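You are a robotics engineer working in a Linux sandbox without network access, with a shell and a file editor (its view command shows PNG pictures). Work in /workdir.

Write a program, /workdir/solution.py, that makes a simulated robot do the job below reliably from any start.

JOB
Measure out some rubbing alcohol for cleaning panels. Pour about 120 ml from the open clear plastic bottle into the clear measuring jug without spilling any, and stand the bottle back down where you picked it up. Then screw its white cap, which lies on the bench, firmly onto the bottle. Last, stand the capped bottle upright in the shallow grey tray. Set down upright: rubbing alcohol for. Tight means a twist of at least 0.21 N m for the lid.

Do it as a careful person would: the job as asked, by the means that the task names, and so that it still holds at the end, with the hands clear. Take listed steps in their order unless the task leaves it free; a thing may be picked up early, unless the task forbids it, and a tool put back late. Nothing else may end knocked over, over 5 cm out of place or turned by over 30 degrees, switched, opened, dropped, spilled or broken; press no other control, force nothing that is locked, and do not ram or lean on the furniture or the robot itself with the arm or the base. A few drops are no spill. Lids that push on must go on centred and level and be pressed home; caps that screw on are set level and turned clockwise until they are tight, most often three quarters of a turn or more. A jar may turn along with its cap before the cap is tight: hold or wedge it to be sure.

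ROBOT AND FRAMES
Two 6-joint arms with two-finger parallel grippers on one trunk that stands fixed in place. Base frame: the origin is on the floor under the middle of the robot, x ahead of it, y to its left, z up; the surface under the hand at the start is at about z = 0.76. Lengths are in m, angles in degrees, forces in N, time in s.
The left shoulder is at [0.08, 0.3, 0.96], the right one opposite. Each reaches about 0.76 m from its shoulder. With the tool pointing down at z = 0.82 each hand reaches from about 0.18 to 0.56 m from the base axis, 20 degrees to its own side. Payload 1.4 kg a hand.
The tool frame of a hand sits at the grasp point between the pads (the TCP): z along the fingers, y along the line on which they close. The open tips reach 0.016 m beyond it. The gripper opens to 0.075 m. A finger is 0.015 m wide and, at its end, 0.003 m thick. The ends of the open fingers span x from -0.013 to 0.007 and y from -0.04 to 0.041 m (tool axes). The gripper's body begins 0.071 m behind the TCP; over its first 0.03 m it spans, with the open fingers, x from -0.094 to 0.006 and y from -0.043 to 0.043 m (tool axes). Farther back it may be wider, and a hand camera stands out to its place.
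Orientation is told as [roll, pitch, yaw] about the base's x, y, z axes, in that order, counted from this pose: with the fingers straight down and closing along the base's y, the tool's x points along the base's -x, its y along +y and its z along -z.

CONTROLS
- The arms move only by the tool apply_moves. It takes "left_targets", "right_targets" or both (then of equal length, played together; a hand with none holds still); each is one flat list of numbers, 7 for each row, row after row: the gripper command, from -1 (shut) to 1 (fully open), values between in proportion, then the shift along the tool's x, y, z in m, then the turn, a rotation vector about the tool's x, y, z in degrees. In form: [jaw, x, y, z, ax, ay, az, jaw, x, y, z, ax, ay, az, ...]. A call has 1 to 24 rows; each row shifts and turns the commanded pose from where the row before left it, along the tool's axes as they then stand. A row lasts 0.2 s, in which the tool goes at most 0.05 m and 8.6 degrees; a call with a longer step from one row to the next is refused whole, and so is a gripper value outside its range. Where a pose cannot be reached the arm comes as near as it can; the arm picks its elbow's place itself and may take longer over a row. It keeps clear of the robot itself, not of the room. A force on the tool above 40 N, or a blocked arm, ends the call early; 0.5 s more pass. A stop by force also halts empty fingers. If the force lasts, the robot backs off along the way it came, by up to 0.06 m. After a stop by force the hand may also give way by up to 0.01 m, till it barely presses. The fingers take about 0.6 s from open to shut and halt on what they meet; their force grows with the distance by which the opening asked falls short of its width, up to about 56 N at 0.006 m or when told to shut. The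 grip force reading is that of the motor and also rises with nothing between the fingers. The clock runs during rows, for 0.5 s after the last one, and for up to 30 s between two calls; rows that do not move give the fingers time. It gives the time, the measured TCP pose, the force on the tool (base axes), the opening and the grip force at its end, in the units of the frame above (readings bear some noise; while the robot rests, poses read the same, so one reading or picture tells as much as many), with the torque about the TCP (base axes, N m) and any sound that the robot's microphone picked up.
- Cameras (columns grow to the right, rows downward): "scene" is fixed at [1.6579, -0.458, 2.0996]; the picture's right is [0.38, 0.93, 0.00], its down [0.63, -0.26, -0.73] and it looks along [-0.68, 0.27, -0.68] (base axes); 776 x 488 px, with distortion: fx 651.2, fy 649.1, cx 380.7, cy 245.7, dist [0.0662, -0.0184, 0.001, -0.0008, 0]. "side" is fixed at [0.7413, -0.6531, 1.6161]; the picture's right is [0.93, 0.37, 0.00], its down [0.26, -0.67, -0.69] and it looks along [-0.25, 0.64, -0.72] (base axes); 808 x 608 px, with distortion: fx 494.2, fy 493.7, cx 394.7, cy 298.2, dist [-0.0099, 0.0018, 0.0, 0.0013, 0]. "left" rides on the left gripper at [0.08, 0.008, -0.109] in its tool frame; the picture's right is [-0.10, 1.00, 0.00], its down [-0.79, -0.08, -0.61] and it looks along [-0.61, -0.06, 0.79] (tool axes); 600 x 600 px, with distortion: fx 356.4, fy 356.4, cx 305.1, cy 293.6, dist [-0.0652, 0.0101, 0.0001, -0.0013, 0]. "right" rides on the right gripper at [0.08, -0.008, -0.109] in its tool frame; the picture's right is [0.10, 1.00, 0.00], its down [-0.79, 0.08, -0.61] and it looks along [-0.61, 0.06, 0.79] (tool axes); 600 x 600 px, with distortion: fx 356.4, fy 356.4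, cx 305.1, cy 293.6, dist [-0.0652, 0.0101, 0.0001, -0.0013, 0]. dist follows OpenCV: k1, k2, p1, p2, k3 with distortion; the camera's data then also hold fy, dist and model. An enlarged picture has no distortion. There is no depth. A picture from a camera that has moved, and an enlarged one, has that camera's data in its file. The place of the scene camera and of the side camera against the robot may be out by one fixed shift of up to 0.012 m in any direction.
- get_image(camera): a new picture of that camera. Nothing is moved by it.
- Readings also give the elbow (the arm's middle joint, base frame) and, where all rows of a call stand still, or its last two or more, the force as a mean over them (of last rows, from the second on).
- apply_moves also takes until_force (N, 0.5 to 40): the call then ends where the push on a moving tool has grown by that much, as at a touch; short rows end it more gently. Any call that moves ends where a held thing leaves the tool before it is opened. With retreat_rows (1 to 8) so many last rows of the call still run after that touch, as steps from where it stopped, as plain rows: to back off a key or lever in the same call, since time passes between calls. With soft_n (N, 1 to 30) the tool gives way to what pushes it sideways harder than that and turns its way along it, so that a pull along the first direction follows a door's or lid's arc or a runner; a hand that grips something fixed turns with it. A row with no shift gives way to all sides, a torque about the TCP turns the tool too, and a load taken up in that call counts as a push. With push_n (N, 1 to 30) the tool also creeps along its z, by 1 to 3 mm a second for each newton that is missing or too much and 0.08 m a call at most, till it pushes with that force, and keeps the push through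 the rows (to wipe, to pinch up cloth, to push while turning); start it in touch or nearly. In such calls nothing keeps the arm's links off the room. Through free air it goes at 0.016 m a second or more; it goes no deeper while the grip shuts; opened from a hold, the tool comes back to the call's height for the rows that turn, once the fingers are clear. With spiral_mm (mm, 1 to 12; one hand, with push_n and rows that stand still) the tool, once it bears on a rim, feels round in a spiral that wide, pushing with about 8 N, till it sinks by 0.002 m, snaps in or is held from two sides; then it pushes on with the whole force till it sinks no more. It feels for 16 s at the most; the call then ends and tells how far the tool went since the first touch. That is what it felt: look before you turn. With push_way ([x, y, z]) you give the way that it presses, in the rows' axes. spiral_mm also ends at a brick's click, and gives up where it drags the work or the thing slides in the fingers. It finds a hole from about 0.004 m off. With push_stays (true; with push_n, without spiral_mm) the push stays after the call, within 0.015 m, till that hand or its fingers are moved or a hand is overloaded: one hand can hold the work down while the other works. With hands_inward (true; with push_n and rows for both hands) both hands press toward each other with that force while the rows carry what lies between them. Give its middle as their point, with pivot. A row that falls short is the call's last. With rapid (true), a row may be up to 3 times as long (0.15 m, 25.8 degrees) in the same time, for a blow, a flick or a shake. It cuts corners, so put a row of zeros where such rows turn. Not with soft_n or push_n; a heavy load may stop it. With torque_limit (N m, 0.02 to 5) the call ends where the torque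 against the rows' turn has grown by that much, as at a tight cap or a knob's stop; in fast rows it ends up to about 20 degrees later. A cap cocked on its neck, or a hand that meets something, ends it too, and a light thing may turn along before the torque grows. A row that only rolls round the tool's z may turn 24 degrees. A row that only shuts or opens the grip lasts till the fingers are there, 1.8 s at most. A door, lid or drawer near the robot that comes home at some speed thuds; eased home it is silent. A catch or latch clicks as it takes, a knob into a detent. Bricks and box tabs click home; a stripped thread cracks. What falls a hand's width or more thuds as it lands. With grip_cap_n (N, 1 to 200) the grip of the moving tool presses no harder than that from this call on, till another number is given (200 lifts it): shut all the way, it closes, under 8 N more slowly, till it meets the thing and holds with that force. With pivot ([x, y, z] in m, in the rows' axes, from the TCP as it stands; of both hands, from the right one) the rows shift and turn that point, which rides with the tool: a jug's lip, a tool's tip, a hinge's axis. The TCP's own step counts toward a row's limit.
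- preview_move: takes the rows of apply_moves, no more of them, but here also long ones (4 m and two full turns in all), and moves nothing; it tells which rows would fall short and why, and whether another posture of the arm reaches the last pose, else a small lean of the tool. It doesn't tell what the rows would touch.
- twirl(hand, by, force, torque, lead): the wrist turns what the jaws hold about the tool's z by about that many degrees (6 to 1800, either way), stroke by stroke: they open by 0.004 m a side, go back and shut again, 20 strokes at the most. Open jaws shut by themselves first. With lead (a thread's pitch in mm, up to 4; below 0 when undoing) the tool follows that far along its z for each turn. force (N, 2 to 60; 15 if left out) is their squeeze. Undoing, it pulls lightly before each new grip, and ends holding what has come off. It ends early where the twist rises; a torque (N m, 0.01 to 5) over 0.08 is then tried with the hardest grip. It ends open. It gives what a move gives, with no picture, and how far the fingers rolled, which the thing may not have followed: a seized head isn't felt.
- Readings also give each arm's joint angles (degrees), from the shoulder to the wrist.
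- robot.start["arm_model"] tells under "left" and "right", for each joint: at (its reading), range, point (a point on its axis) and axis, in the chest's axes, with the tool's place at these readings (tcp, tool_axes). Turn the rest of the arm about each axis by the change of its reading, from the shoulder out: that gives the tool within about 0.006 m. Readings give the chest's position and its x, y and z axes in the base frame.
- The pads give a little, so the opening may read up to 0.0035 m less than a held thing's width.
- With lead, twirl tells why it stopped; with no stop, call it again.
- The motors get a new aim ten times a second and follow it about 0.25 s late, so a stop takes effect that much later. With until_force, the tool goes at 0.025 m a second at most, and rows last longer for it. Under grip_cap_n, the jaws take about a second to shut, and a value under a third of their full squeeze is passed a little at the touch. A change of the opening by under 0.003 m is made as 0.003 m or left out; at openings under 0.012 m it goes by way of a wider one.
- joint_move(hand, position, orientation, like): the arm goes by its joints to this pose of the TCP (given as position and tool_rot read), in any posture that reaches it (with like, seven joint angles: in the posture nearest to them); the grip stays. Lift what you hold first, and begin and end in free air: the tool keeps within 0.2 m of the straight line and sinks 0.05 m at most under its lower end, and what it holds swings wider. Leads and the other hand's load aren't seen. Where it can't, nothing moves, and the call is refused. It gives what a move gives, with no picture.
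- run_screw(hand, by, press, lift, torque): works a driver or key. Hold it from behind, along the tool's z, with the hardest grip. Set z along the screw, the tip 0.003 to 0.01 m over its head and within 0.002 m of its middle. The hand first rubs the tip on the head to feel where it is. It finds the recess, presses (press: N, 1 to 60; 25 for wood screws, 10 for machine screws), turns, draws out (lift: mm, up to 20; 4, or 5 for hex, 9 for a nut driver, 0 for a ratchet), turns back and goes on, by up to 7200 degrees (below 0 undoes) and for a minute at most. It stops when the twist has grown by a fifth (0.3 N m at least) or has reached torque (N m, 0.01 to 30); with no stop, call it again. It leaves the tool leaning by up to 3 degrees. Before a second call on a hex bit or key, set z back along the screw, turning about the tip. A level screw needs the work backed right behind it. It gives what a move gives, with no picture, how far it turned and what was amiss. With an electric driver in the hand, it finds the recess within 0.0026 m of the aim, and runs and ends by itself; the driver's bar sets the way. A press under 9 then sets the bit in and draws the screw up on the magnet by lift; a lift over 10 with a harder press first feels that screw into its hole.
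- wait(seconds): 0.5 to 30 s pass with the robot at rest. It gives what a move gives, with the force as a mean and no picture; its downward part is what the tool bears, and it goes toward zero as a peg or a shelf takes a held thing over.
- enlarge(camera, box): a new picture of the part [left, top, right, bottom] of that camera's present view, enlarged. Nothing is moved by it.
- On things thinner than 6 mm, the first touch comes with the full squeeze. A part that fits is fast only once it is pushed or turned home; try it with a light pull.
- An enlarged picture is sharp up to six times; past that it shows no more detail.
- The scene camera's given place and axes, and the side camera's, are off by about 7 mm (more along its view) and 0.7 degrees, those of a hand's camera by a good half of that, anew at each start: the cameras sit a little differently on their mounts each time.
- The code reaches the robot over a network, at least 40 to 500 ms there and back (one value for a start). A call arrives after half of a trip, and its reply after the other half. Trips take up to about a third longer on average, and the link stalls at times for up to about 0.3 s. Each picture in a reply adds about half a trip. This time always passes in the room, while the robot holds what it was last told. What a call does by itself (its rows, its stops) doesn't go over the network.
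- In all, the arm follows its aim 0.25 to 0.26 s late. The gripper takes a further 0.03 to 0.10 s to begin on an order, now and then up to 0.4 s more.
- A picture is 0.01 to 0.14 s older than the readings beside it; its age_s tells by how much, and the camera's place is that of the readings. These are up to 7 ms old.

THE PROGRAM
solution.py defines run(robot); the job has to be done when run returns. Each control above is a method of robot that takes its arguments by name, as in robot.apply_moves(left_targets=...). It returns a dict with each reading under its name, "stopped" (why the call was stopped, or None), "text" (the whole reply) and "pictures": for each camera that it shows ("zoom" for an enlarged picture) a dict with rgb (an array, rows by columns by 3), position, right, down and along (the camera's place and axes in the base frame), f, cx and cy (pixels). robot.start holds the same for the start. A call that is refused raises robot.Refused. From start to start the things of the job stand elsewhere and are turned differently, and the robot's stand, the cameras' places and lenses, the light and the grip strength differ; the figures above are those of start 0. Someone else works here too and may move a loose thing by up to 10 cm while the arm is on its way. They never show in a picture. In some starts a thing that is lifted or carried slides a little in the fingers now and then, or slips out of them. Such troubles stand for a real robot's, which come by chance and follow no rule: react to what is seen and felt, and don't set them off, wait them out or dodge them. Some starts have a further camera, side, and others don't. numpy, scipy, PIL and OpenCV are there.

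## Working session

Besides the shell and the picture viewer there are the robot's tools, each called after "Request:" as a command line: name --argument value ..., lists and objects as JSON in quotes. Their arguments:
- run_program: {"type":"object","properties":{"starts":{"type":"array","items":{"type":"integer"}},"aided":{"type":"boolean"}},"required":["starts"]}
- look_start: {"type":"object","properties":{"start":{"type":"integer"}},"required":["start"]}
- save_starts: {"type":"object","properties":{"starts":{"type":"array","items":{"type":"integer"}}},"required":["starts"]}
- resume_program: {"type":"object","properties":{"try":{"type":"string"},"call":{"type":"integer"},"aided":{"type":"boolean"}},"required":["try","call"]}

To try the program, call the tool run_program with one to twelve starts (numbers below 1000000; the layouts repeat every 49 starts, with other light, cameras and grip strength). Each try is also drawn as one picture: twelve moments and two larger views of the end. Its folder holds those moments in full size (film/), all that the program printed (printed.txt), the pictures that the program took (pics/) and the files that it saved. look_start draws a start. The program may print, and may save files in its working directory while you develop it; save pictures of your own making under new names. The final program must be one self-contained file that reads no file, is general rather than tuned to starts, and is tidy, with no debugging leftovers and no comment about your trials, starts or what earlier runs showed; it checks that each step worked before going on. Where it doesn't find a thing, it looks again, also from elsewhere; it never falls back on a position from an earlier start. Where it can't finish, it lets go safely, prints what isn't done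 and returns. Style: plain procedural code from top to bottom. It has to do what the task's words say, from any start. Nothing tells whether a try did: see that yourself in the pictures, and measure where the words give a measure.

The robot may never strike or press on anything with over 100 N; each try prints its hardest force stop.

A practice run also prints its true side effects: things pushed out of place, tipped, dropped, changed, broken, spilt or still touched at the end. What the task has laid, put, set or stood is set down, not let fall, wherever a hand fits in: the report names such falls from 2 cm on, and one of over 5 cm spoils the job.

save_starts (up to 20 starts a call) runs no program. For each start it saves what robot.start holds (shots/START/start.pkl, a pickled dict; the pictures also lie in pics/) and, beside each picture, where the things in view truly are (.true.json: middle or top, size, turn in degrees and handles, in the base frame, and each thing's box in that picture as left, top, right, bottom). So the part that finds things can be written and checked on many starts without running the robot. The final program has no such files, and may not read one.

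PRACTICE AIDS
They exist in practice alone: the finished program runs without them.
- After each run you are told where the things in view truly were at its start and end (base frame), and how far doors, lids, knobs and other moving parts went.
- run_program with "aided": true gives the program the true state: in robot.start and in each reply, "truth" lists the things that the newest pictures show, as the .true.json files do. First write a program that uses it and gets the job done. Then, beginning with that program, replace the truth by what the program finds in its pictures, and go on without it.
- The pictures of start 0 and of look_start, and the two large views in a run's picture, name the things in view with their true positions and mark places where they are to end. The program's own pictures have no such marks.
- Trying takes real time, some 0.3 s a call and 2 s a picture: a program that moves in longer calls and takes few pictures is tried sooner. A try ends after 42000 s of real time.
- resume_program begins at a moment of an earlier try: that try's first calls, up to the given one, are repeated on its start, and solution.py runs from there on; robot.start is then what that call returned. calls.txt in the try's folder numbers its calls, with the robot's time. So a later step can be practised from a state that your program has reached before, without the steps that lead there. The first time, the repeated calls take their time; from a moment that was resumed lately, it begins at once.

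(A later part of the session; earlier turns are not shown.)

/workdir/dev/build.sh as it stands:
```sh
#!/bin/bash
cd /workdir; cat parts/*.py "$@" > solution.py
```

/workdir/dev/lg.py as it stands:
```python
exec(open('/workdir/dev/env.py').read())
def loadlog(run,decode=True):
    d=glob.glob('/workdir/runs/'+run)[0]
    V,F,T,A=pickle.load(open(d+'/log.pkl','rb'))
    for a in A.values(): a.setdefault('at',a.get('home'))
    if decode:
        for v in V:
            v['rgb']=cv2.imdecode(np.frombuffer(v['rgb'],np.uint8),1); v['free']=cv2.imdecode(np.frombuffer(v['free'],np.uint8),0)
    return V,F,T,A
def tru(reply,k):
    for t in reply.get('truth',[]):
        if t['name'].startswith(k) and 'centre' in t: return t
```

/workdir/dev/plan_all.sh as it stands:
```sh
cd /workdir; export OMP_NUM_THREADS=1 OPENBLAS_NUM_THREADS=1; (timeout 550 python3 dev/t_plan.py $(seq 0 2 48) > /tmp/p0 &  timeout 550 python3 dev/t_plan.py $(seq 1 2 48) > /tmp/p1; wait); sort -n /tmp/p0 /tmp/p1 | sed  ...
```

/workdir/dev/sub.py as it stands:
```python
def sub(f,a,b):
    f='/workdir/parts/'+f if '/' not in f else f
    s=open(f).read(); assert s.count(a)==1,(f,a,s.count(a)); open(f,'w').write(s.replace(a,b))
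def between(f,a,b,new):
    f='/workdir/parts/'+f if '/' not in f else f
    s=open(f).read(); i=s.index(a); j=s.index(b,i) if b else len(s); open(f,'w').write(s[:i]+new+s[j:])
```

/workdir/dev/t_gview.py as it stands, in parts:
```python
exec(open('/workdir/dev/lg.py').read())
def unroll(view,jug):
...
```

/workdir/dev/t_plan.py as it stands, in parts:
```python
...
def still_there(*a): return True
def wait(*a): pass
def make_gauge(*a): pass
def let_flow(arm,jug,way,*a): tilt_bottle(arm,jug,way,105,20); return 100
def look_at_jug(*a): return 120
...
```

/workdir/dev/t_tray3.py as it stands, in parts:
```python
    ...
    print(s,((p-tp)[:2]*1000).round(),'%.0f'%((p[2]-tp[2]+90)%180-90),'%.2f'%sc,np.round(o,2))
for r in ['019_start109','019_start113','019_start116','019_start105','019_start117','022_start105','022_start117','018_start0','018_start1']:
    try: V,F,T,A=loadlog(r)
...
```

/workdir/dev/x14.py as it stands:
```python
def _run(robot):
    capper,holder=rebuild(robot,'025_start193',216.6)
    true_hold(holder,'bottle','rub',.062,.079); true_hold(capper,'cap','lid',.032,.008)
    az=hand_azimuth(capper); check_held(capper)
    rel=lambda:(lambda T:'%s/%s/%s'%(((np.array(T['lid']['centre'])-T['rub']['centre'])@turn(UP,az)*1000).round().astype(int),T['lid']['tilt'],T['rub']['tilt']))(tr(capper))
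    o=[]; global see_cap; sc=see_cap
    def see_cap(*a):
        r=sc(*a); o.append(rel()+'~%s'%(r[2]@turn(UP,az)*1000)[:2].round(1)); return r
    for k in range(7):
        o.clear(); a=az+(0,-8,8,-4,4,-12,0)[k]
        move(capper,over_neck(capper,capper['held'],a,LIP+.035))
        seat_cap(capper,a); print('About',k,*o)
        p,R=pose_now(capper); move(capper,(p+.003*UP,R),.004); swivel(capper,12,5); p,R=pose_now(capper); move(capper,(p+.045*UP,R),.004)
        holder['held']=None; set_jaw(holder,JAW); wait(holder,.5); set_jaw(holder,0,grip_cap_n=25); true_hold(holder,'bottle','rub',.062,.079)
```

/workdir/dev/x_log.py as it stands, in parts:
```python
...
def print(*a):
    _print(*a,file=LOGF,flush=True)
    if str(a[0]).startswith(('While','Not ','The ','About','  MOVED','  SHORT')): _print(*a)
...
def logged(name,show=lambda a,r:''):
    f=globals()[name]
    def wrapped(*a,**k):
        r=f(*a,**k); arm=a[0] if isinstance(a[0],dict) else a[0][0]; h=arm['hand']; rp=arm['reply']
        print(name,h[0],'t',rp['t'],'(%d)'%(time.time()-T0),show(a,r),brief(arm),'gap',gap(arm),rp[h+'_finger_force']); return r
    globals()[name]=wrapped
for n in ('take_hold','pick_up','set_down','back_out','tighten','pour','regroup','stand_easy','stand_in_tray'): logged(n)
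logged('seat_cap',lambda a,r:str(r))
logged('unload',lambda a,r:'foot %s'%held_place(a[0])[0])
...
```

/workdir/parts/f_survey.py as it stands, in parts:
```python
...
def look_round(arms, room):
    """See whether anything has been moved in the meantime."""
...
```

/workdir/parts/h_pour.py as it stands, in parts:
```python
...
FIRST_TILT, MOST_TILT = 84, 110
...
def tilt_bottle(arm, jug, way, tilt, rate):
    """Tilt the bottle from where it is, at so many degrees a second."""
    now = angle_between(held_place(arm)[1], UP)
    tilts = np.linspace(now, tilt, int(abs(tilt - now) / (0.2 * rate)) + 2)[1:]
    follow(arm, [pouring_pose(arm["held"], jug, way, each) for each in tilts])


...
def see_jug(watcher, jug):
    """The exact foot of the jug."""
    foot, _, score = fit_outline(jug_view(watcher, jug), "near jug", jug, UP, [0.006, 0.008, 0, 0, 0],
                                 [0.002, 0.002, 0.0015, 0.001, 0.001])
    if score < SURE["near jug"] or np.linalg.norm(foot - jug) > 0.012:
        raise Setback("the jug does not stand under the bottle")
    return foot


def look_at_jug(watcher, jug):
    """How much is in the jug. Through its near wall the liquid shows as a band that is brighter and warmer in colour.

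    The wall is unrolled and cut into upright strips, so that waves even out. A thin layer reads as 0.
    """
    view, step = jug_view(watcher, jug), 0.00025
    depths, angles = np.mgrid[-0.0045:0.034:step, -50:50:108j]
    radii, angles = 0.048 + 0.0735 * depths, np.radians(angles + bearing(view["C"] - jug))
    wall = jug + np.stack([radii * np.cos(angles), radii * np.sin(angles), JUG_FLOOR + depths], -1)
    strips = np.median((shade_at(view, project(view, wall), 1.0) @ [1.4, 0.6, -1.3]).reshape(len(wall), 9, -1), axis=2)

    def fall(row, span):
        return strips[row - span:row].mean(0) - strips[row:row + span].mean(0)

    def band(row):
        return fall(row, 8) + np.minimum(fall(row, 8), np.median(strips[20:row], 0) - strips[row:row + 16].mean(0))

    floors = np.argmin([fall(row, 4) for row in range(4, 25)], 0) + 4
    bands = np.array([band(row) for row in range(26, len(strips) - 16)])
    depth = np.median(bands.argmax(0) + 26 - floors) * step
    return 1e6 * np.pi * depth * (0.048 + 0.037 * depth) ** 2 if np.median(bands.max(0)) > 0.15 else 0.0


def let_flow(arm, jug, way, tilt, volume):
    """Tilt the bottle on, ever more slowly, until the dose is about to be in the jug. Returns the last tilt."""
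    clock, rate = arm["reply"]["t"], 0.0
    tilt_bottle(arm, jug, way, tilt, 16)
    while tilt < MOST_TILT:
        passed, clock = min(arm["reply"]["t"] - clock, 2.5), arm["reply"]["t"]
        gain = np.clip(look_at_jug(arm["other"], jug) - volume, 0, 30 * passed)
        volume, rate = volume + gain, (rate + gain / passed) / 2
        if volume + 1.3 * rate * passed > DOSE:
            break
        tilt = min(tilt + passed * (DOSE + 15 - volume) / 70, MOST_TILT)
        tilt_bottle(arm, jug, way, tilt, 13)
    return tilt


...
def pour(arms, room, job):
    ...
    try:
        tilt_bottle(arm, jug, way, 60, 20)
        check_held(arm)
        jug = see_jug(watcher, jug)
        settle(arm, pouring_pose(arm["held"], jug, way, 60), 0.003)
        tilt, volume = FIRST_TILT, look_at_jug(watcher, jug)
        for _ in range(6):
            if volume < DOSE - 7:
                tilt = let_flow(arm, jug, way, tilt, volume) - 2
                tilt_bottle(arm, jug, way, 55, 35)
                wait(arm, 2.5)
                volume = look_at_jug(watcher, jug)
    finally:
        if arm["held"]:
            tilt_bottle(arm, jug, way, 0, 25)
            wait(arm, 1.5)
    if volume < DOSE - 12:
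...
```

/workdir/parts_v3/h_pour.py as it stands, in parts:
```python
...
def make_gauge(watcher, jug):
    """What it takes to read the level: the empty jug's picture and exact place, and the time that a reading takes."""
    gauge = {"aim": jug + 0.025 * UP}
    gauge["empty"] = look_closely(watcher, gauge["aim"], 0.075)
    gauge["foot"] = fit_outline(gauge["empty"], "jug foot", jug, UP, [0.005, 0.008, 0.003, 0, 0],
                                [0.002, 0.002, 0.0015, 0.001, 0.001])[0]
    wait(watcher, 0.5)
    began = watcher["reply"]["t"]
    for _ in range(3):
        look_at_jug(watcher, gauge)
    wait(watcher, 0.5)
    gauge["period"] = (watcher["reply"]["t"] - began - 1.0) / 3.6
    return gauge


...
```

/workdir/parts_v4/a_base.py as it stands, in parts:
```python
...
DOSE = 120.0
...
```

View /workdir/v/a.png

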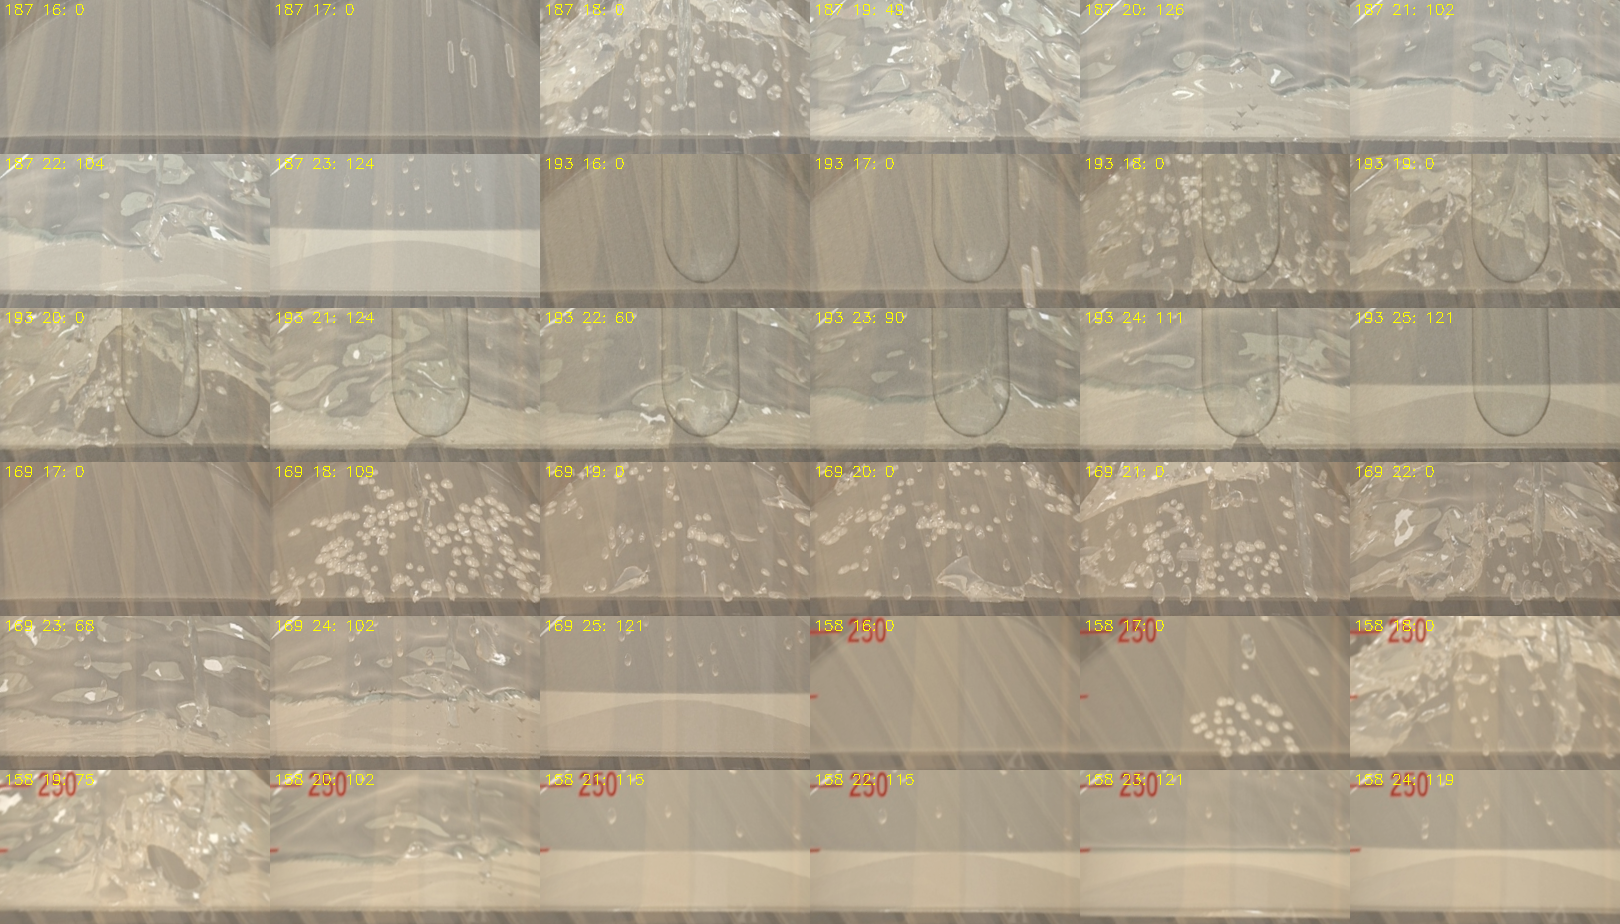

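```bash
cd /workdir; cat > dev/t_ctrl2.py <<'E'
import numpy as np
def trial(rng,first,div,off,rk,cap,again):
    tau=rng.uniform(1.4,3.0); slope=rng.uniform(8,12); th0=rng.uniform(77,87); trip=rng.uniform(.04,.5)*1.15; bias=rng.normal(0,3); stick=rng.uniform(0,.8); blind=rng.uniform(35,60)
    piv=rng.random()<.2; tp=rng.uniform(2,14); dp=rng.uniform(-3,3)
    S=dict(t=0,V=0,th=60.,Q=0,live=0,pk=0,sl=0)
    def adv(T,to=None):
        n=max(1,int(T/.05)); a=S['th']
        for i in range(n):
            if to is not None: S['th']=a+(to-a)*(i+1)/n
            th=S['th']+(dp if piv and S['t']>tp else 0)
            e=slope*(th-th0)-S['V']; S['Q']=(e/tau+1.) if e>0 else 0; S['V']+=S['Q']*T/n; S['t']+=T/n; S['pk']=max(S['pk'],S['Q']); S['live']+=T/n*(e>-15)
            S['sl']=max(S['Q'],S['sl']*np.exp(-T/n/1.5))
    def tilt(to,rate):
        adv(trip/2+.25); adv(max(.2,abs(to-S['th'])/rate),to+rng.normal(0,stick/2)); adv(.25+trip/2); return S['t']
    def look():
        adv(trip/2); live=S['sl']>.3; V=S['V']; r=V-.15*S['Q']+(bias+rng.normal(0,1+.3*S['sl']) if live else rng.normal(0,1)); adv(trip+.1)
        if live and 3<V<90 and rng.random()<.2: return rng.uniform(60,130)
        return r if V>(blind if live else 25) else 0
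    th=first; vol=0; pulses=0
    for k in range(6):
        pulses+=1; before=S['t']; now=tilt(th,16); rate=0
        while th<110:
            dt=min(now-before,2.5)
            g=np.clip(look()-vol,0,cap*dt); vol+=g; rate=(rate+g/dt)/2
            if vol+rk*rate*dt>120: break
            th=min(110,th+dt*(120+off-vol)/div); before=now; now=tilt(th,13)
        tilt(55,35); adv(3); S['sl']=0; vol=look(); th-=again
        if vol>113: break
    return S['V'],S['live'],pulses,S['pk']
for P in [(84,70,15,1.3,30,2),(84,90,15,1.3,30,2),(84,110,20,1.3,30,2),(84,110,20,1.3,25,2),(84,90,15,1.7,30,2),(84,110,20,1.7,30,2),(84,110,20,1.3,30,1),(84,130,25,1.3,30,1.5),(84,100,10,1.3,30,1.5)]:
    rng=np.random.default_rng(0); R=np.array([trial(rng,*P) for _ in range(1000)])
    print(P,'V',np.percentile(R[:,0],[0,1,10,50,90,99,100]).round(),'live %.1f pulses %.2f peak %.0f'%(R[:,1].mean(),R[:,2].mean(),np.percentile(R[:,3],90)))
E
python3 dev/t_ctrl2.py
```

```text
(84, 70, 15, 1.3, 30, 2) V [111. 113. 114. 120. 129. 140. 152.] live 12.1 pulses 1.62 peak 35
(84, 90, 15, 1.3, 30, 2) V [112. 113. 114. 119. 125. 130. 138.] live 16.9 pulses 1.81 peak 31
(84, 110, 20, 1.3, 30, 2) V [111. 112. 114. 119. 124. 129. 147.] live 19.1 pulses 1.86 peak 29
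(84, 110, 20, 1.3, 25, 2) V [111. 112. 114. 119. 124. 129. 138.] live 18.7 pulses 1.76 peak 30
(84, 90, 15, 1.7, 30, 2) V [111. 112. 114. 118. 123. 129. 135.] live 18.4 pulses 2.25 peak 31
(84, 110, 20, 1.7, 30, 2) V [110. 112. 114. 118. 123. 128. 132.] live 21.0 pulses 2.24 peak 28
(84, 110, 20, 1.3, 30, 1) V [110. 112. 114. 119. 124. 129. 135.] live 17.3 pulses 1.87 peak 30
(84, 130, 25, 1.3, 30, 1.5) V [111. 112. 114. 119. 124. 130. 135.] live 20.5 pulses 1.82 peak 27
(84, 100, 10, 1.3, 30, 1.5) V [109. 112. 114. 118. 123. 128. 148.] live 20.5 pulses 1.85 peak 29
```

```bash
cd /workdir; cat > /tmp/q.py <<'E'
exec(open('/workdir/dev/lg.py').read())
import inspect
src=open('/workdir/parts/h_pour.py').read(); src=src[src.index('def look_at_jug'):src.index('def let_flow')]
src=src[:src.index('    depth = np.median')]+'''    d=(bands.argmax(0)+26-floors)*step; depth=np.median(d)
    return '%.0f/%.1f/%.2f'%(1e6*np.pi*depth*(0.048+0.037*depth)**2,1000*np.median(np.abs(d-depth)),np.median(bands.max(0)))
'''
exec(src); jug_view=lambda w,j:w
for r in ['025_start187','025_start193','025_start169','025_start158','019_start109','019_start113','019_start116']:
    V,F,T,A=loadlog(r)
    f=[f for f in F if f['name'] in('jug foot','near jug')][0]
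    G=[V[f['i']]]+[v for v in V if 'look_at_jug' in v['tag']][3*(f['name']=='jug foot'):]
    jug=see_jug(G[0],f['foot']); print(r,*[look_at_jug(g,jug) for g in G[1:]])
E
python3 /tmp/q.py
```

```text
025_start187 18/0.0/0.09 18/0.0/0.09 16/0.0/0.11 49/3.3/0.21 126/1.2/0.28 102/1.5/0.29 104/0.8/0.29 124/0.3/0.41
025_start193 18/0.0/0.08 18/0.0/0.09 128/10.0/0.15 27/1.5/0.12 27/1.0/0.11 124/6.0/0.17 60/1.0/0.23 90/1.0/0.34 111/0.8/0.27 121/0.3/0.39
025_start169 20/0.2/0.06 144/6.0/0.19 40/3.0/0.11 44/3.5/0.11 104/7.8/0.08 117/11.0/0.13 72/1.7/0.22 102/0.3/0.28 121/0.0/0.39
025_start158 18/0.0/0.08 20/0.5/0.11 20/0.2/0.10 75/1.5/0.18 102/1.0/0.27 113/0.3/0.37 115/0.0/0.37 121/0.3/0.32 119/0.0/0.38
019_start109 98/0.3/0.35 117/0.3/0.36 119/0.3/0.37 124/0.3/0.37 130/0.3/0.42 132/0.3/0.44
019_start113 60/3.5/0.19 51/0.0/0.41 51/0.0/0.40 51/0.3/0.40 68/1.0/0.34 62/2.0/0.29 74/0.3/0.29 79/0.5/0.36 104/0.8/0.31 104/0.8/0.32 138/3.3/0.32 134/0.0/0.37
019_start116 104/0.3/0.34 105/0.0/0.27 117/0.3/0.31 128/0.0/0.32 130/0.3/0.39
```

```bash
cd /workdir; cat > /tmp/e.py <<'E'
exec(open('/workdir/dev/sub.py').read())
between('h_pour.py','    depth = np.median(bands','def let_flow','''    levels = (bands.argmax(0) + 26 - floors) * step
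    depth = np.median(levels)
    shows = np.median(bands.max(0)) > 0.15 and np.median(np.abs(levels - depth)) < 0.004
    return 1e6 * np.pi * depth * (0.048 + 0.037 * depth) ** 2 if shows else 0.0


''')
sub('h_pour.py','A thin layer reads as 0.','A thin layer or splashes read as 0.')
between('h_pour.py','        gain = np.clip(look_at_jug','        tilt_bottle(arm, jug, way, tilt, 13)','''        seen = look_at_jug(arm["other"], jug)
        gain = np.clip(seen - volume, 0, 30 * passed)
        volume, rate = volume + gain, (rate + gain / passed) / 2
        if max(seen, volume + 1.3 * rate * passed) > DOSE:
            break
        tilt = min(tilt + passed * (DOSE + 20 - volume) / 105, MOST_TILT)
''')
sub('h_pour.py','tilt, volume) - 2','tilt, volume) - 1')
sub('/workdir/dev/t_plan.py','def wait(*a): pass\n','def wait(*a): pass\ndef look_round(*a): pass\n')
sub('/workdir/dev/x_log.py',"logged('seat_cap',lambda a,r:str(r))","logged('seat_cap'); logged('look_round'); logged('is_seated',lambda a,r:str(r))")
E
python3 /tmp/e.py; bash dev/plan_all.sh > v/plan.txt; grep -c . v/plan.txt; grep '!!!!' v/plan.txt; cut -c1-130 v/plan.txt
```

```text
49
0 !!!! AttributeError("'Rb' object has no attribute 'enlarge'") ['pour', 'see_jug', 'jug_view', 'look_closely', 'look'] e0 3s
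1 !!!! AttributeError("'Rb' object has no attribute 'enlarge'") ['pour', 'see_jug', 'jug_view', 'look_closely', 'look'] e0 3s
2 !!!! AttributeError("'Rb' object has no attribute 'enlarge'") ['pour', 'see_jug', 'jug_view', 'look_closely', 'look'] e0 3s
3 !!!! AttributeError("'Rb' object has no attribute 'enlarge'") ['pour', 'see_jug', 'jug_view', 'look_closely', 'look'] e0 2s
4 !!!! AttributeError("'Rb' object has no attribute 'enlarge'") ['pour', 'see_jug', 'jug_view', 'look_closely', 'look'] e0 3s
5 !!!! AttributeError("'Rb' object has no attribute 'enlarge'") ['pour', 'see_jug', 'jug_view', 'look_closely', 'look'] e0 3s
6 !!!! AttributeError("'Rb' object has no attribute 'enlarge'") ['pour', 'see_jug', 'jug_view', 'look_closely', 'look'] e0 3s
7 !!!! AttributeError("'Rb' object has no attribute 'enlarge'") ['pour', 'see_jug', 'jug_view', 'look_closely', 'look'] e0 3s
8 !!!! AttributeError("'Rb' object has no attribute 'enlarge'") ['pour', 'see_jug', 'jug_view', 'look_closely', 'look'] e0 3s
9 !!!! AttributeError("'Rb' object has no attribute 'enlarge'") ['pour', 'see_jug', 'jug_view', 'look_closely', 'look'] e0 3s
10 !!!! AttributeError("'Rb' object has no attribute 'enlarge'") ['pour', 'see_jug', 'jug_view', 'look_closely', 'look'] e0 3s
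11 !!!! AttributeError("'Rb' object has no attribute 'enlarge'") ['pour', 'see_jug', 'jug_view', 'look_closely', 'look'] e0 3s
12 !!!! AttributeError("'Rb' object has no attribute 'enlarge'") ['pour', 'see_jug', 'jug_view', 'look_closely', 'look'] e0 3s
13 !!!! AttributeError("'Rb' object has no attribute 'enlarge'") ['pour', 'see_jug', 'jug_view', 'look_closely', 'look'] e0 3s
14 !!!! AttributeError("'Rb' object has no attribute 'enlarge'") ['pour', 'see_jug', 'jug_view', 'look_closely', 'look'] e0 3s
15 !!!! AttributeError("'Rb' object has no attribute 'enlarge'") ['pour', 'see_jug', 'jug_view', 'look_closely', 'look'] e0 3s
16 !!!! AttributeError("'Rb' object has no attribute 'enlarge'") ['pour', 'see_jug', 'jug_view', 'look_closely', 'look'] e0 3s
17 !!!! AttributeError("'Rb' object has no attribute 'enlarge'") ['pour', 'see_jug', 'jug_view', 'look_closely', 'look'] e0 3s
18 !!!! AttributeError("'Rb' object has no attribute 'enlarge'") ['pour', 'see_jug', 'jug_view', 'look_closely', 'look'] e0 3s
19 !!!! AttributeError("'Rb' object has no attribute 'enlarge'") ['pour', 'see_jug', 'jug_view', 'look_closely', 'look'] e0 3s
20 !!!! AttributeError("'Rb' object has no attribute 'enlarge'") ['pour', 'see_jug', 'jug_view', 'look_closely', 'look'] e0 3s
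21 !!!! AttributeError("'Rb' object has no attribute 'enlarge'") ['pour', 'see_jug', 'jug_view', 'look_closely', 'look'] e0 3s
22 !!!! AttributeError("'Rb' object has no attribute 'enlarge'") ['pour', 'see_jug', 'jug_view', 'look_closely', 'look'] e0 2s
23 !!!! AttributeError("'Rb' object has no attribute 'enlarge'") ['pour', 'see_jug', 'jug_view', 'look_closely', 'look'] e0 3s
24 !!!! AttributeError("'Rb' object has no attribute 'enlarge'") ['pour', 'see_jug', 'jug_view', 'look_closely', 'look'] e0 3s
25 !!!! AttributeError("'Rb' object has no attribute 'enlarge'") ['pour', 'see_jug', 'jug_view', 'look_closely', 'look'] e0 3s
26 !!!! AttributeError("'Rb' object has no attribute 'enlarge'") ['pour', 'see_jug', 'jug_view', 'look_closely', 'look'] e0 3s
27 !!!! AttributeError("'Rb' object has no attribute 'enlarge'") ['pour', 'see_jug', 'jug_view', 'look_closely', 'look'] e0 3s
28 !!!! AttributeError("'Rb' object has no attribute 'enlarge'") ['pour', 'see_jug', 'jug_view', 'look_closely', 'look'] e0 3s
29 !!!! AttributeError("'Rb' object has no attribute 'enlarge'") ['pour', 'see_jug', 'jug_view', 'look_closely', 'look'] e0 3s
30 !!!! AttributeError("'Rb' object has no attribute 'enlarge'") ['pour', 'see_jug', 'jug_view', 'look_closely', 'look'] e0 3s
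31 !!!! AttributeError("'Rb' object has no attribute 'enlarge'") ['pour', 'see_jug', 'jug_view', 'look_closely', 'look'] e0 3s
32 !!!! AttributeError("'Rb' object has no attribute 'enlarge'") ['pour', 'see_jug', 'jug_view', 'look_closely', 'look'] e0 3s
33 !!!! AttributeError("'Rb' object has no attribute 'enlarge'") ['pour', 'see_jug', 'jug_view', 'look_closely', 'look'] e0 3s
34 !!!! AttributeError("'Rb' object has no attribute 'enlarge'") ['pour', 'see_jug', 'jug_view', 'look_closely', 'look'] e0 3s
35 !!!! AttributeError("'Rb' object has no attribute 'enlarge'") ['pour', 'see_jug', 'jug_view', 'look_closely', 'look'] e0 3s
36 !!!! AttributeError("'Rb' object has no attribute 'enlarge'") ['pour', 'see_jug', 'jug_view', 'look_closely', 'look'] e0 3s
37 !!!! AttributeError("'Rb' object has no attribute 'enlarge'") ['pour', 'see_jug', 'jug_view', 'look_closely', 'look'] e0 3s
38 !!!! AttributeError("'Rb' object has no attribute 'enlarge'") ['pour', 'see_jug', 'jug_view', 'look_closely', 'look'] e0 3s
39 !!!! AttributeError("'Rb' object has no attribute 'enlarge'") ['pour', 'see_jug', 'jug_view', 'look_closely', 'look'] e0 3s
40 [Lb c12] !!!! AttributeError("'Rb' object has no attribute 'enlarge'") ['pour', 'see_jug', 'jug_view', 'look_closely', 'look'] e0 3s
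41 !!!! AttributeError("'Rb' object has no attribute 'enlarge'") ['pour', 'see_jug', 'jug_view', 'look_closely', 'look'] e0 3s
42 !!!! AttributeError("'Rb' object has no attribute 'enlarge'") ['pour', 'see_jug', 'jug_view', 'look_closely', 'look'] e0 2s
43 !!!! AttributeError("'Rb' object has no attribute 'enlarge'") ['pour', 'see_jug', 'jug_view', 'look_closely', 'look'] e0 3s
44 !!!! AttributeError("'Rb' object has no attribute 'enlarge'") ['pour', 'see_jug', 'jug_view', 'look_closely', 'look'] e0 2s
45 !!!! AttributeError("'Rb' object has no attribute 'enlarge'") ['pour', 'see_jug', 'jug_view', 'look_closely', 'look'] e0 3s
46 !!!! AttributeError("'Rb' object has no attribute 'enlarge'") ['pour', 'see_jug', 'jug_view', 'look_closely', 'look'] e0 3s
47 !!!! AttributeError("'Rb' object has no attribute 'enlarge'") ['pour', 'see_jug', 'jug_view', 'look_closely', 'look'] e0 3s
48 !!!! AttributeError("'Rb' object has no attribute 'enlarge'") ['pour', 'see_jug', 'jug_view', 'look_closely', 'look'] e0 3s
0 !!!! AttributeError("'Rb' object has no attribute 'enlarge'") ['pour', 'see_jug', 'jug_view', 'look_closely', 'look'] e0 3s
1 !!!! AttributeError("'Rb' object has no attribute 'enlarge'") ['pour', 'see_jug', 'jug_view', 'look_closely', 'look'] e0 3s
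2 !!!! AttributeError("'Rb' object has no attribute 'enlarge'") ['pour', 'see_jug', 'jug_view', 'look_closely', 'look'] e0 3s
3 !!!! AttributeError("'Rb' object has no attribute 'enlarge'") ['pour', 'see_jug', 'jug_view', 'look_closely', 'look'] e0 2s
4 !!!! AttributeError("'Rb' object has no attribute 'enlarge'") ['pour', 'see_jug', 'jug_view', 'look_closely', 'look'] e0 3s
5 !!!! AttributeError("'Rb' object has no attribute 'enlarge'") ['pour', 'see_jug', 'jug_view', 'look_closely', 'look'] e0 3s
6 !!!! AttributeError("'Rb' object has no attribute 'enlarge'") ['pour', 'see_jug', 'jug_view', 'look_closely', 'look'] e0 3s
7 !!!! AttributeError("'Rb' object has no attribute 'enlarge'") ['pour', 'see_jug', 'jug_view', 'look_closely', 'look'] e0 3s
8 !!!! AttributeError("'Rb' object has no attribute 'enlarge'") ['pour', 'see_jug', 'jug_view', 'look_closely', 'look'] e0 3s
9 !!!! AttributeError("'Rb' object has no attribute 'enlarge'") ['pour', 'see_jug', 'jug_view', 'look_closely', 'look'] e0 3s
10 !!!! AttributeError("'Rb' object has no attribute 'enlarge'") ['pour', 'see_jug', 'jug_view', 'look_closely', 'look'] e0 3s
11 !!!! AttributeError("'Rb' object has no attribute 'enlarge'") ['pour', 'see_jug', 'jug_view', 'look_closely', 'look'] e0 3s
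12 !!!! AttributeError("'Rb' object has no attribute 'enlarge'") ['pour', 'see_jug', 'jug_view', 'look_closely', 'look'] e0 3s
13 !!!! AttributeError("'Rb' object has no attribute 'enlarge'") ['pour', 'see_jug', 'jug_view', 'look_closely', 'look'] e0 3s
14 !!!! AttributeError("'Rb' object has no attribute 'enlarge'") ['pour', 'see_jug', 'jug_view', 'look_closely', 'look'] e0 3s
15 !!!! AttributeError("'Rb' object has no attribute 'enlarge'") ['pour', 'see_jug', 'jug_view', 'look_closely', 'look'] e0 3s
16 !!!! AttributeError("'Rb' object has no attribute 'enlarge'") ['pour', 'see_jug', 'jug_view', 'look_closely', 'look'] e0 3s
17 !!!! AttributeError("'Rb' object has no attribute 'enlarge'") ['pour', 'see_jug', 'jug_view', 'look_closely', 'look'] e0 3s
18 !!!! AttributeError("'Rb' object has no attribute 'enlarge'") ['pour', 'see_jug', 'jug_view', 'look_closely', 'look'] e0 3s
19 !!!! AttributeError("'Rb' object has no attribute 'enlarge'") ['pour', 'see_jug', 'jug_view', 'look_closely', 'look'] e0 3s
20 !!!! AttributeError("'Rb' object has no attribute 'enlarge'") ['pour', 'see_jug', 'jug_view', 'look_closely', 'look'] e0 3s
21 !!!! AttributeError("'Rb' object has no attribute 'enlarge'") ['pour', 'see_jug', 'jug_view', 'look_closely', 'look'] e0 3s
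22 !!!! AttributeError("'Rb' object has no attribute 'enlarge'") ['pour', 'see_jug', 'jug_view', 'look_closely', 'look'] e0 2s
23 !!!! AttributeError("'Rb' object has no attribute 'enlarge'") ['pour', 'see_jug', 'jug_view', 'look_closely', 'look'] e0 3s
24 !!!! AttributeError("'Rb' object has no attribute 'enlarge'") ['pour', 'see_jug', 'jug_view', 'look_closely', 'look'] e0 3s
25 !!!! AttributeError("'Rb' object has no attribute 'enlarge'") ['pour', 'see_jug', 'jug_view', 'look_closely', 'look'] e0 3s
26 !!!! AttributeError("'Rb' object has no attribute 'enlarge'") ['pour', 'see_jug', 'jug_view', 'look_closely', 'look'] e0 3s
27 !!!! AttributeError("'Rb' object has no attribute 'enlarge'") ['pour', 'see_jug', 'jug_view', 'look_closely', 'look'] e0 3s
28 !!!! AttributeError("'Rb' object has no attribute 'enlarge'") ['pour', 'see_jug', 'jug_view', 'look_closely', 'look'] e0 3s
29 !!!! AttributeError("'Rb' object has no attribute 'enlarge'") ['pour', 'see_jug', 'jug_view', 'look_closely', 'look'] e0 3s
30 !!!! AttributeError("'Rb' object has no attribute 'enlarge'") ['pour', 'see_jug', 'jug_view', 'look_closely', 'look'] e0 3s
31 !!!! AttributeError("'Rb' object has no attribute 'enlarge'") ['pour', 'see_jug', 'jug_view', 'look_closely', 'look'] e0 3s
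32 !!!! AttributeError("'Rb' object has no attribute 'enlarge'") ['pour', 'see_jug', 'jug_view', 'look_closely', 'look'] e0 3s
33 !!!! AttributeError("'Rb' object has no attribute 'enlarge'") ['pour', 'see_jug', 'jug_view', 'look_closely', 'look'] e0 3s
34 !!!! AttributeError("'Rb' object has no attribute 'enlarge'") ['pour', 'see_jug', 'jug_view', 'look_closely', 'look'] e0 3s
35 !!!! AttributeError("'Rb' object has no attribute 'enlarge'") ['pour', 'see_jug', 'jug_view', 'look_closely', 'look'] e0 3s
36 !!!! AttributeError("'Rb' object has no attribute 'enlarge'") ['pour', 'see_jug', 'jug_view', 'look_closely', 'look'] e0 3s
37 !!!! AttributeError("'Rb' object has no attribute 'enlarge'") ['pour', 'see_jug', 'jug_view', 'look_closely', 'look'] e0 3s
38 !!!! AttributeError("'Rb' object has no attribute 'enlarge'") ['pour', 'see_jug', 'jug_view', 'look_closely', 'look'] e0 3s
39 !!!! AttributeError("'Rb' object has no attribute 'enlarge'") ['pour', 'see_jug', 'jug_view', 'look_closely', 'look'] e0 3s
40 [Lb c12] !!!! AttributeError("'Rb' object has no attribute 'enlarge'") ['pour', 'see_jug', 'jug_view', 'look_closely', 'look'] 
41 !!!! AttributeError("'Rb' object has no attribute 'enlarge'") ['pour', 'see_jug', 'jug_view', 'look_closely', 'look'] e0 3s
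42 !!!! AttributeError("'Rb' object has no attribute 'enlarge'") ['pour', 'see_jug', 'jug_view', 'look_closely', 'look'] e0 2s
43 !!!! AttributeError("'Rb' object has no attribute 'enlarge'") ['pour', 'see_jug', 'jug_view', 'look_closely', 'look'] e0 3s
44 !!!! AttributeError("'Rb' object has no attribute 'enlarge'") ['pour', 'see_jug', 'jug_view', 'look_closely', 'look'] e0 2s
45 !!!! AttributeError("'Rb' object has no attribute 'enlarge'") ['pour', 'see_jug', 'jug_view', 'look_closely', 'look'] e0 3s
46 !!!! AttributeError("'Rb' object has no attribute 'enlarge'") ['pour', 'see_jug', 'jug_view', 'look_closely', 'look'] e0 3s
47 !!!! AttributeError("'Rb' object has no attribute 'enlarge'") ['pour', 'see_jug', 'jug_view', 'look_closely', 'look'] e0 3s
48 !!!! AttributeError("'Rb' object has no attribute 'enlarge'") ['pour', 'see_jug', 'jug_view', 'look_closely', 'look'] e0 3s
```

```bash
cd /workdir; sed -i 's/^def make_gauge(\*a): pass/def see_jug(w,j): return j/' dev/t_plan.py; bash dev/plan_all.sh > v/plan.txt; grep -c . v/plan.txt; grep -c '!!!!' v/plan.txt; grep '!!!!' v/plan.txt | head -6 | cut -c1-220; grep -E ':[a-z_<]+/|None' v/plan.txt | head -14 | cut -c1-130
```

```text
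49
0
10 Sl None 15s SlB (0.49,-0.04) d94 a90 1s [Lc c7] l:rest/33/t16/z297 l:go_to/23/t15/z294 T40/+20/c19 e53 27s
15 Sl None 6s SlB (0.51,0.06) d22 a80 0s [Lc c12] l:rest/38/t16/z297 l:go_to/23/t15/z293 T40/+30/c19 e50 18s
18 Sl None 6s Sr (0.36,-0.10) d103 a-70 2s r:go_to/35/z120 T40/-40/c19 e99 20s
34 Sl None 7s SlB (0.53,-0.00) d97 a100 2s l:rest/41/t10/z298 l:go_to/23/t10/z294 T40/+0/c18 e56 18s
```

```bash
cd /workdir; bash dev/build.sh dev/x_log.py; python3 -m py_compile solution.py && echo ok; ls runs | tail -2
```

```text
ok
032_start193
033_start193
```

Request:
run_program --starts '[206,211,214,230]' --aided true

```text
start 206: the program ran to its end; ended at 481 s after 272 calls; force stops 0; side effects: none; picture: runs/034_start206/film.png
truly, at the start (base frame, m): rubbing alcohol bottle middle [0.551, -0.114, 0.839], turned -138.0 degrees; measuring jug middle [0.407, 0.128, 0.832], turned -87.0 degrees; tray for finished work top [0.443, -0.412, 0.764], turned 170.0 degrees; tray for finished work middle [0.443, -0.412, 0.777], turned 170.0 degrees; press plug middle [0.665, -0.25, 0.814], turned -180.0 degrees; lid middle [0.43, -0.03, 0.768], turned -90.0 degrees; press cord middle [0.738, 0.034, 0.855]
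truly, at the end (base frame, m): rubbing alcohol bottle middle [0.506, -0.412, 0.843], turned 120.0 degrees; measuring jug middle [0.407, 0.128, 0.832], turned -86.0 degrees; tray for finished work top [0.443, -0.412, 0.764], turned 170.0 degrees; lid middle [0.506, -0.412, 0.918], turned -82.0 degrees; tray for finished work middle [0.443, -0.412, 0.777], turned 170.0 degrees
About 128 ml are in the jug.
  MOVED 410.9 rub [ 1. -6.  0.] 0 ['command', 'play', 'back_out', 'let_go', 'screw_cap']
The job is done.

start 211: the program ran to its end; ended at 690 s after 372 calls; force stops 0; side effects: none; picture: runs/034_start211/film.png
truly, at the start (base frame, m): rubbing alcohol bottle middle [0.529, 0.07, 0.839], turned 25.0 degrees; measuring jug middle [0.495, 0.401, 0.832], turned -107.0 degrees; tray for finished work top [0.431, -0.169, 0.764], turned 92.0 degrees; tray for finished work middle [0.431, -0.169, 0.777], turned 92.0 degrees; press plug middle [0.665, -0.2, 0.814], turned -180.0 degrees; lid middle [0.43, 0.02, 0.768], turned -90.0 degrees; press cord middle [0.738, 0.084, 0.855]
truly, at the end (base frame, m): rubbing alcohol bottle middle [0.484, -0.152, 0.843], turned 68.0 degrees; measuring jug middle [0.495, 0.401, 0.832], turned -107.0 degrees; tray for finished work top [0.431, -0.169, 0.764], turned 91.0 degrees; lid middle [0.484, -0.152, 0.918], turned 82.0 degrees; tray for finished work middle [0.431, -0.169, 0.777], turned 91.0 degrees
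truly, parts that move: tongs arm turns from -6 (shut) to 0 (open) degrees: 0 at the start, 0 to 0 on the way, 0 at the end; breaker reset button slides from 0 (shut) to 4 (open) mm: -0 at the start, -0 to -0 on the way, -0 at the end
While pouring 120 ml into the jug: the cap is nowhere to be seen.
About 117 ml are in the jug.
While screwing the cap on: the cap does not sit level on the neck.
The job is done.

start 214: the program ran to its end; ended at 631 s after 332 calls; force stops 0; side effects: none; picture: runs/034_start214/film.png
truly, at the start (base frame, m): rubbing alcohol bottle middle [0.461, -0.063, 0.839], turned 11.0 degrees; measuring jug middle [0.398, 0.164, 0.832], turned -68.0 degrees; tray for finished work top [0.415, -0.304, 0.764], turned 97.0 degrees; tray for finished work middle [0.415, -0.304, 0.777], turned 97.0 degrees; press plug middle [0.665, -0.2, 0.814], turned -180.0 degrees; lid middle [0.43, 0.02, 0.768], turned -90.0 degrees; press cord middle [0.738, 0.084, 0.855]
truly, at the end (base frame, m): rubbing alcohol bottle middle [0.455, -0.323, 0.843], turned -62.0 degrees; measuring jug middle [0.398, 0.164, 0.832], turned -68.0 degrees; tray for finished work top [0.415, -0.304, 0.764], turned 97.0 degrees; lid middle [0.455, -0.323, 0.918], turned -140.0 degrees; tray for finished work middle [0.415, -0.304, 0.777], turned 97.0 degrees
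About 122 ml are in the jug.
While screwing the cap on: the cap does not sit level on the neck.
The job is done.

start 230: the program ran to its end; ended at 522 s after 287 calls; force stops 0; side effects: none; picture: runs/034_start230/film.png
truly, at the start (base frame, m): rubbing alcohol bottle middle [0.597, -0.066, 0.839], turned 1.0 degrees; measuring jug middle [0.506, 0.254, 0.832], turned 146.0 degrees; tray for finished work top [0.536, -0.375, 0.764], turned -5.0 degrees; tray for finished work middle [0.536, -0.375, 0.777], turned -5.0 degrees; lid middle [0.53, 0.07, 0.768], turned -90.0 degrees; press plug middle [0.765, -0.15, 0.814], turned -180.0 degrees
truly, at the end (base frame, m): rubbing alcohol bottle middle [0.584, -0.376, 0.843], turned -38.0 degrees; measuring jug middle [0.506, 0.254, 0.832], turned 146.0 degrees; tray for finished work top [0.536, -0.375, 0.764], turned -5.0 degrees; lid middle [0.584, -0.376, 0.918], turned -59.0 degrees; tray for finished work middle [0.536, -0.375, 0.777], turned -5.0 degrees
About 117 ml are in the jug.
The job is done.
```

```bash
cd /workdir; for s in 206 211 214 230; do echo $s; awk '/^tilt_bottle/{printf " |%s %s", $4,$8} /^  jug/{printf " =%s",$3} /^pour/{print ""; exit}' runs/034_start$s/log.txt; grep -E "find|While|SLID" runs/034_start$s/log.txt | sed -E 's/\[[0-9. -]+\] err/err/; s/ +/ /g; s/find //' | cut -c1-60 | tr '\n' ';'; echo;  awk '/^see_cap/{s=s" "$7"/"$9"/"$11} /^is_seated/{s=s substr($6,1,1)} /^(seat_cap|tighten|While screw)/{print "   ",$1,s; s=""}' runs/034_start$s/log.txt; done
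```

```text
206
 |94.0 57.3 =0 |99.1 83.6 =0 |100.5 87.0 =0 |101.7 89.3 =0 |103.0 91.0 =0 |104.3 92.3 =75 |105.6 94.0 =96 |106.8 95.0 =119 |109.1 56.6 =128 |115.8 0.8
 bottle 8 err [1. 1.] ; cap 8 [ 0.4333 -0.03 0.76 ] ; jug 8 err [5. 3.] ; tray 8 err [ 3. -1.] ; bottle 1 err [4. 0.] moved 3; jug 1 err [8. 4.] moved 3; SLID 81.3 rub [-3. 2. 4.] ['command', 'play', 'go', 'go_to'; jug 1 err [-1. 6.] moved 10; SLID 115.8 rub [ 4. 2. -1.] ['command', 'play', 'follow', '; cap 8 [ 0.4327 -0.0299 0.76 ] moved 1; tray 8 err [ 4. -1.] moved 1; jug 8 err [9. 1.] moved 11; bottle 8 err [1. 2.] moved 6; bottle 1 err [ 0. -1.] moved 7; cap 1 err [5. 0.] moved 2; bottle 1 err [-1. 1.] moved 5; tray 1 err [ 3. -7.] moved 6;
    seat_cap  11.5/169.8/8.1 5.5/174.2/9.6 1.4/147.7/0.4T
    tighten  1.3/147.4/0.8T 1.5/146.6/1.2T 1.1/146.2/1.9T 2.4/145.0/2.4T 1.9/144.7/2.4T 0.9/144.6/2.8T 2.1/144.1/2.4T
211
 |165.4 57.6 =0 |173.2 82.1 =0 |174.8 87.5 =0 |176.8 89.5 =59 |178.3 91.1 =62 |179.7 92.0 =81 |181.1 93.0 =104 |183.6 56.7 =102 |190.5 90.1 =102 |192.1 93.0 =105 |193.5 93.1 =109 |194.9 94.1 =117 |197.6 56.4 =117 |204.5 0.7
 bottle 8 err [ 0. -0.] ; cap 8 None ; jug 8 err [5. 0.] ; tray 8 err [5. 0.] ; cap 14 None ;While pouring 120 ml into the jug: the cap is nowhere to be ; cap 8 [0.434 0.0187 0.76 ] ; bottle 1 err [-1. -2.] moved 1; jug 1 err [ 4. 10.] moved 10; jug 1 err [0. 6.] moved 5; tray 8 err [1. 1.] moved 4; cap 8 [0.4343 0.0183 0.76 ] moved 0; jug 8 err [13. 0.] moved 14; bottle 8 err [ 1. -1.] moved 4; cap 1 err [-2. -1.] moved 6; SLID 311.4 lid [ 0. -5. -1.] ['command', 'play', 'go', 'res; bottle 1 err [0. 3.] moved 4; SLID 368.2 lid [-1. 4. -1.] ['command', 'play', 'go', 'go_t;While screwing the cap on: the cap does not sit level on the; tray 8 err [0. 0.] moved 5; jug 8 err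 [13. -1.] moved 15; bottle 8 err [ 2. -1.] moved 7; bottle 1 err [2. 4.] moved 4; tray 1 err [-1. -4.] moved 8;
    seat_cap  13.9/181.1/9.5 5.3/169.9/9.0 3.0/147.2/0.3T
    While  3.1/146.8/0.5T 2.7/146.1/0.8T 2.7/145.7/0.7T 3.5/144.7/1.2T 3.7/144.2/1.3T 6.7/142.4/1.9F
    tighten  0.6/145.0/0.4T 0.4/145.2/0.5T 0.4/145.1/0.6T
214
 |101.3 57.7 =0 |109.6 82.7 =0 |111.4 87.1 =0 |112.9 90.1 =0 |114.5 91.5 =81 |116.0 93.2 =87 |118.6 57.0 =105 |125.5 90.3 =104 |127.3 93.0 =105 |128.9 93.7 =105 |130.4 94.1 =109 |132.0 94.1 =111 |133.6 95.5 =113 |135.1 95.7 =119 |137.7 56.4 =122 |144.8 0.8
 bottle 8 err [1. 1.] ; cap 8 [0.4303 0.0192 0.76 ] ; jug 8 err [2. 1.] ; tray 8 err [ 2. -1.] ; bottle 1 err [1. 3.] moved 2; jug 1 err [ 0. -3.] moved 5; jug 1 err [1. 0.] moved 3; SLID 155.7 rub [ 6. -1. 2.] ['command', 'play', 'go', 'go_t; cap 8 [0.4298 0.0185 0.76 ] moved 1; tray 8 err [ 1. -2.] moved 1; jug 8 err [3. 2.] moved 2; bottle 8 err [-0. 0.] moved 3; bottle 1 err [ 1. -1.] moved 4; cap 1 err [2. 0.] moved 2;While screwing the cap on: the cap does not sit level on the; tray 8 err [ 2. -1.] moved 1; jug 8 err [3. 1.] moved 2; bottle 8 None ; bottle 1 err [-7. -1.] moved 5; tray 1 err [ 0. -4.] moved 3;
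    seat_cap  8.1/177.6/9.6 5.1/166.6/8.8 0.8/148.7/0.9T
    While  0.7/148.2/0.7T 0.7/147.7/0.7T 0.9/147.3/0.6T 8.0/150.7/0.8F
    tighten  0.4/146.2/1.0T 1.6/145.4/1.3T 0.9/145.2/1.0T 1.2/145.0/1.0T
230
 |93.5 57.6 =0 |99.9 83.2 =0 |101.5 87.4 =0 |102.8 89.6 =165 |105.0 57.1 =48 |111.4 86.8 =48 |113.0 90.4 =79 |114.3 91.6 =60 |115.6 92.3 =0 |117.0 93.3 =85 |118.3 94.1 =79 |119.7 94.2 =115 |122.1 56.8 =107 |128.9 91.7 =107 |130.3 94.3 =111 |131.6 94.8 =113 |133.0 94.9 =119 |135.4 56.8 =117 |142.2 0.4
 bottle 8 err [0. 0.] ; cap 8 [0.5321 0.0693 0.76 ] ; jug 8 err [5. 2.] ; tray 8 err [-0. -0.] ; bottle 1 err [ 0. -0.] moved 0; jug 1 err [ 6. -5.] moved 6; jug 1 err [-2. 2.] moved 10; cap 8 [0.5313 0.0691 0.76 ] moved 1; tray 8 err [-0. 0.] moved 0; jug 8 err [ 3. -3.] moved 7; bottle 8 err [-0. 0.] moved 3; cap 1 err [ 3. -5.] moved 5; bottle 1 err [-1. -1.] moved 4; bottle 1 err [-2. -3.] moved 4; tray 1 err [ -2. -11.] moved 11;
    seat_cap  8.4/172.6/8.7 4.6/174.1/9.3 2.7/147.3/0.5T
    tighten  3.0/146.9/0.6T 2.7/146.2/0.5T 2.7/145.7/0.5T 2.7/145.3/0.6T 2.9/144.7/0.6T 3.3/144.2/0.6T 2.4/144.5/0.4T
```

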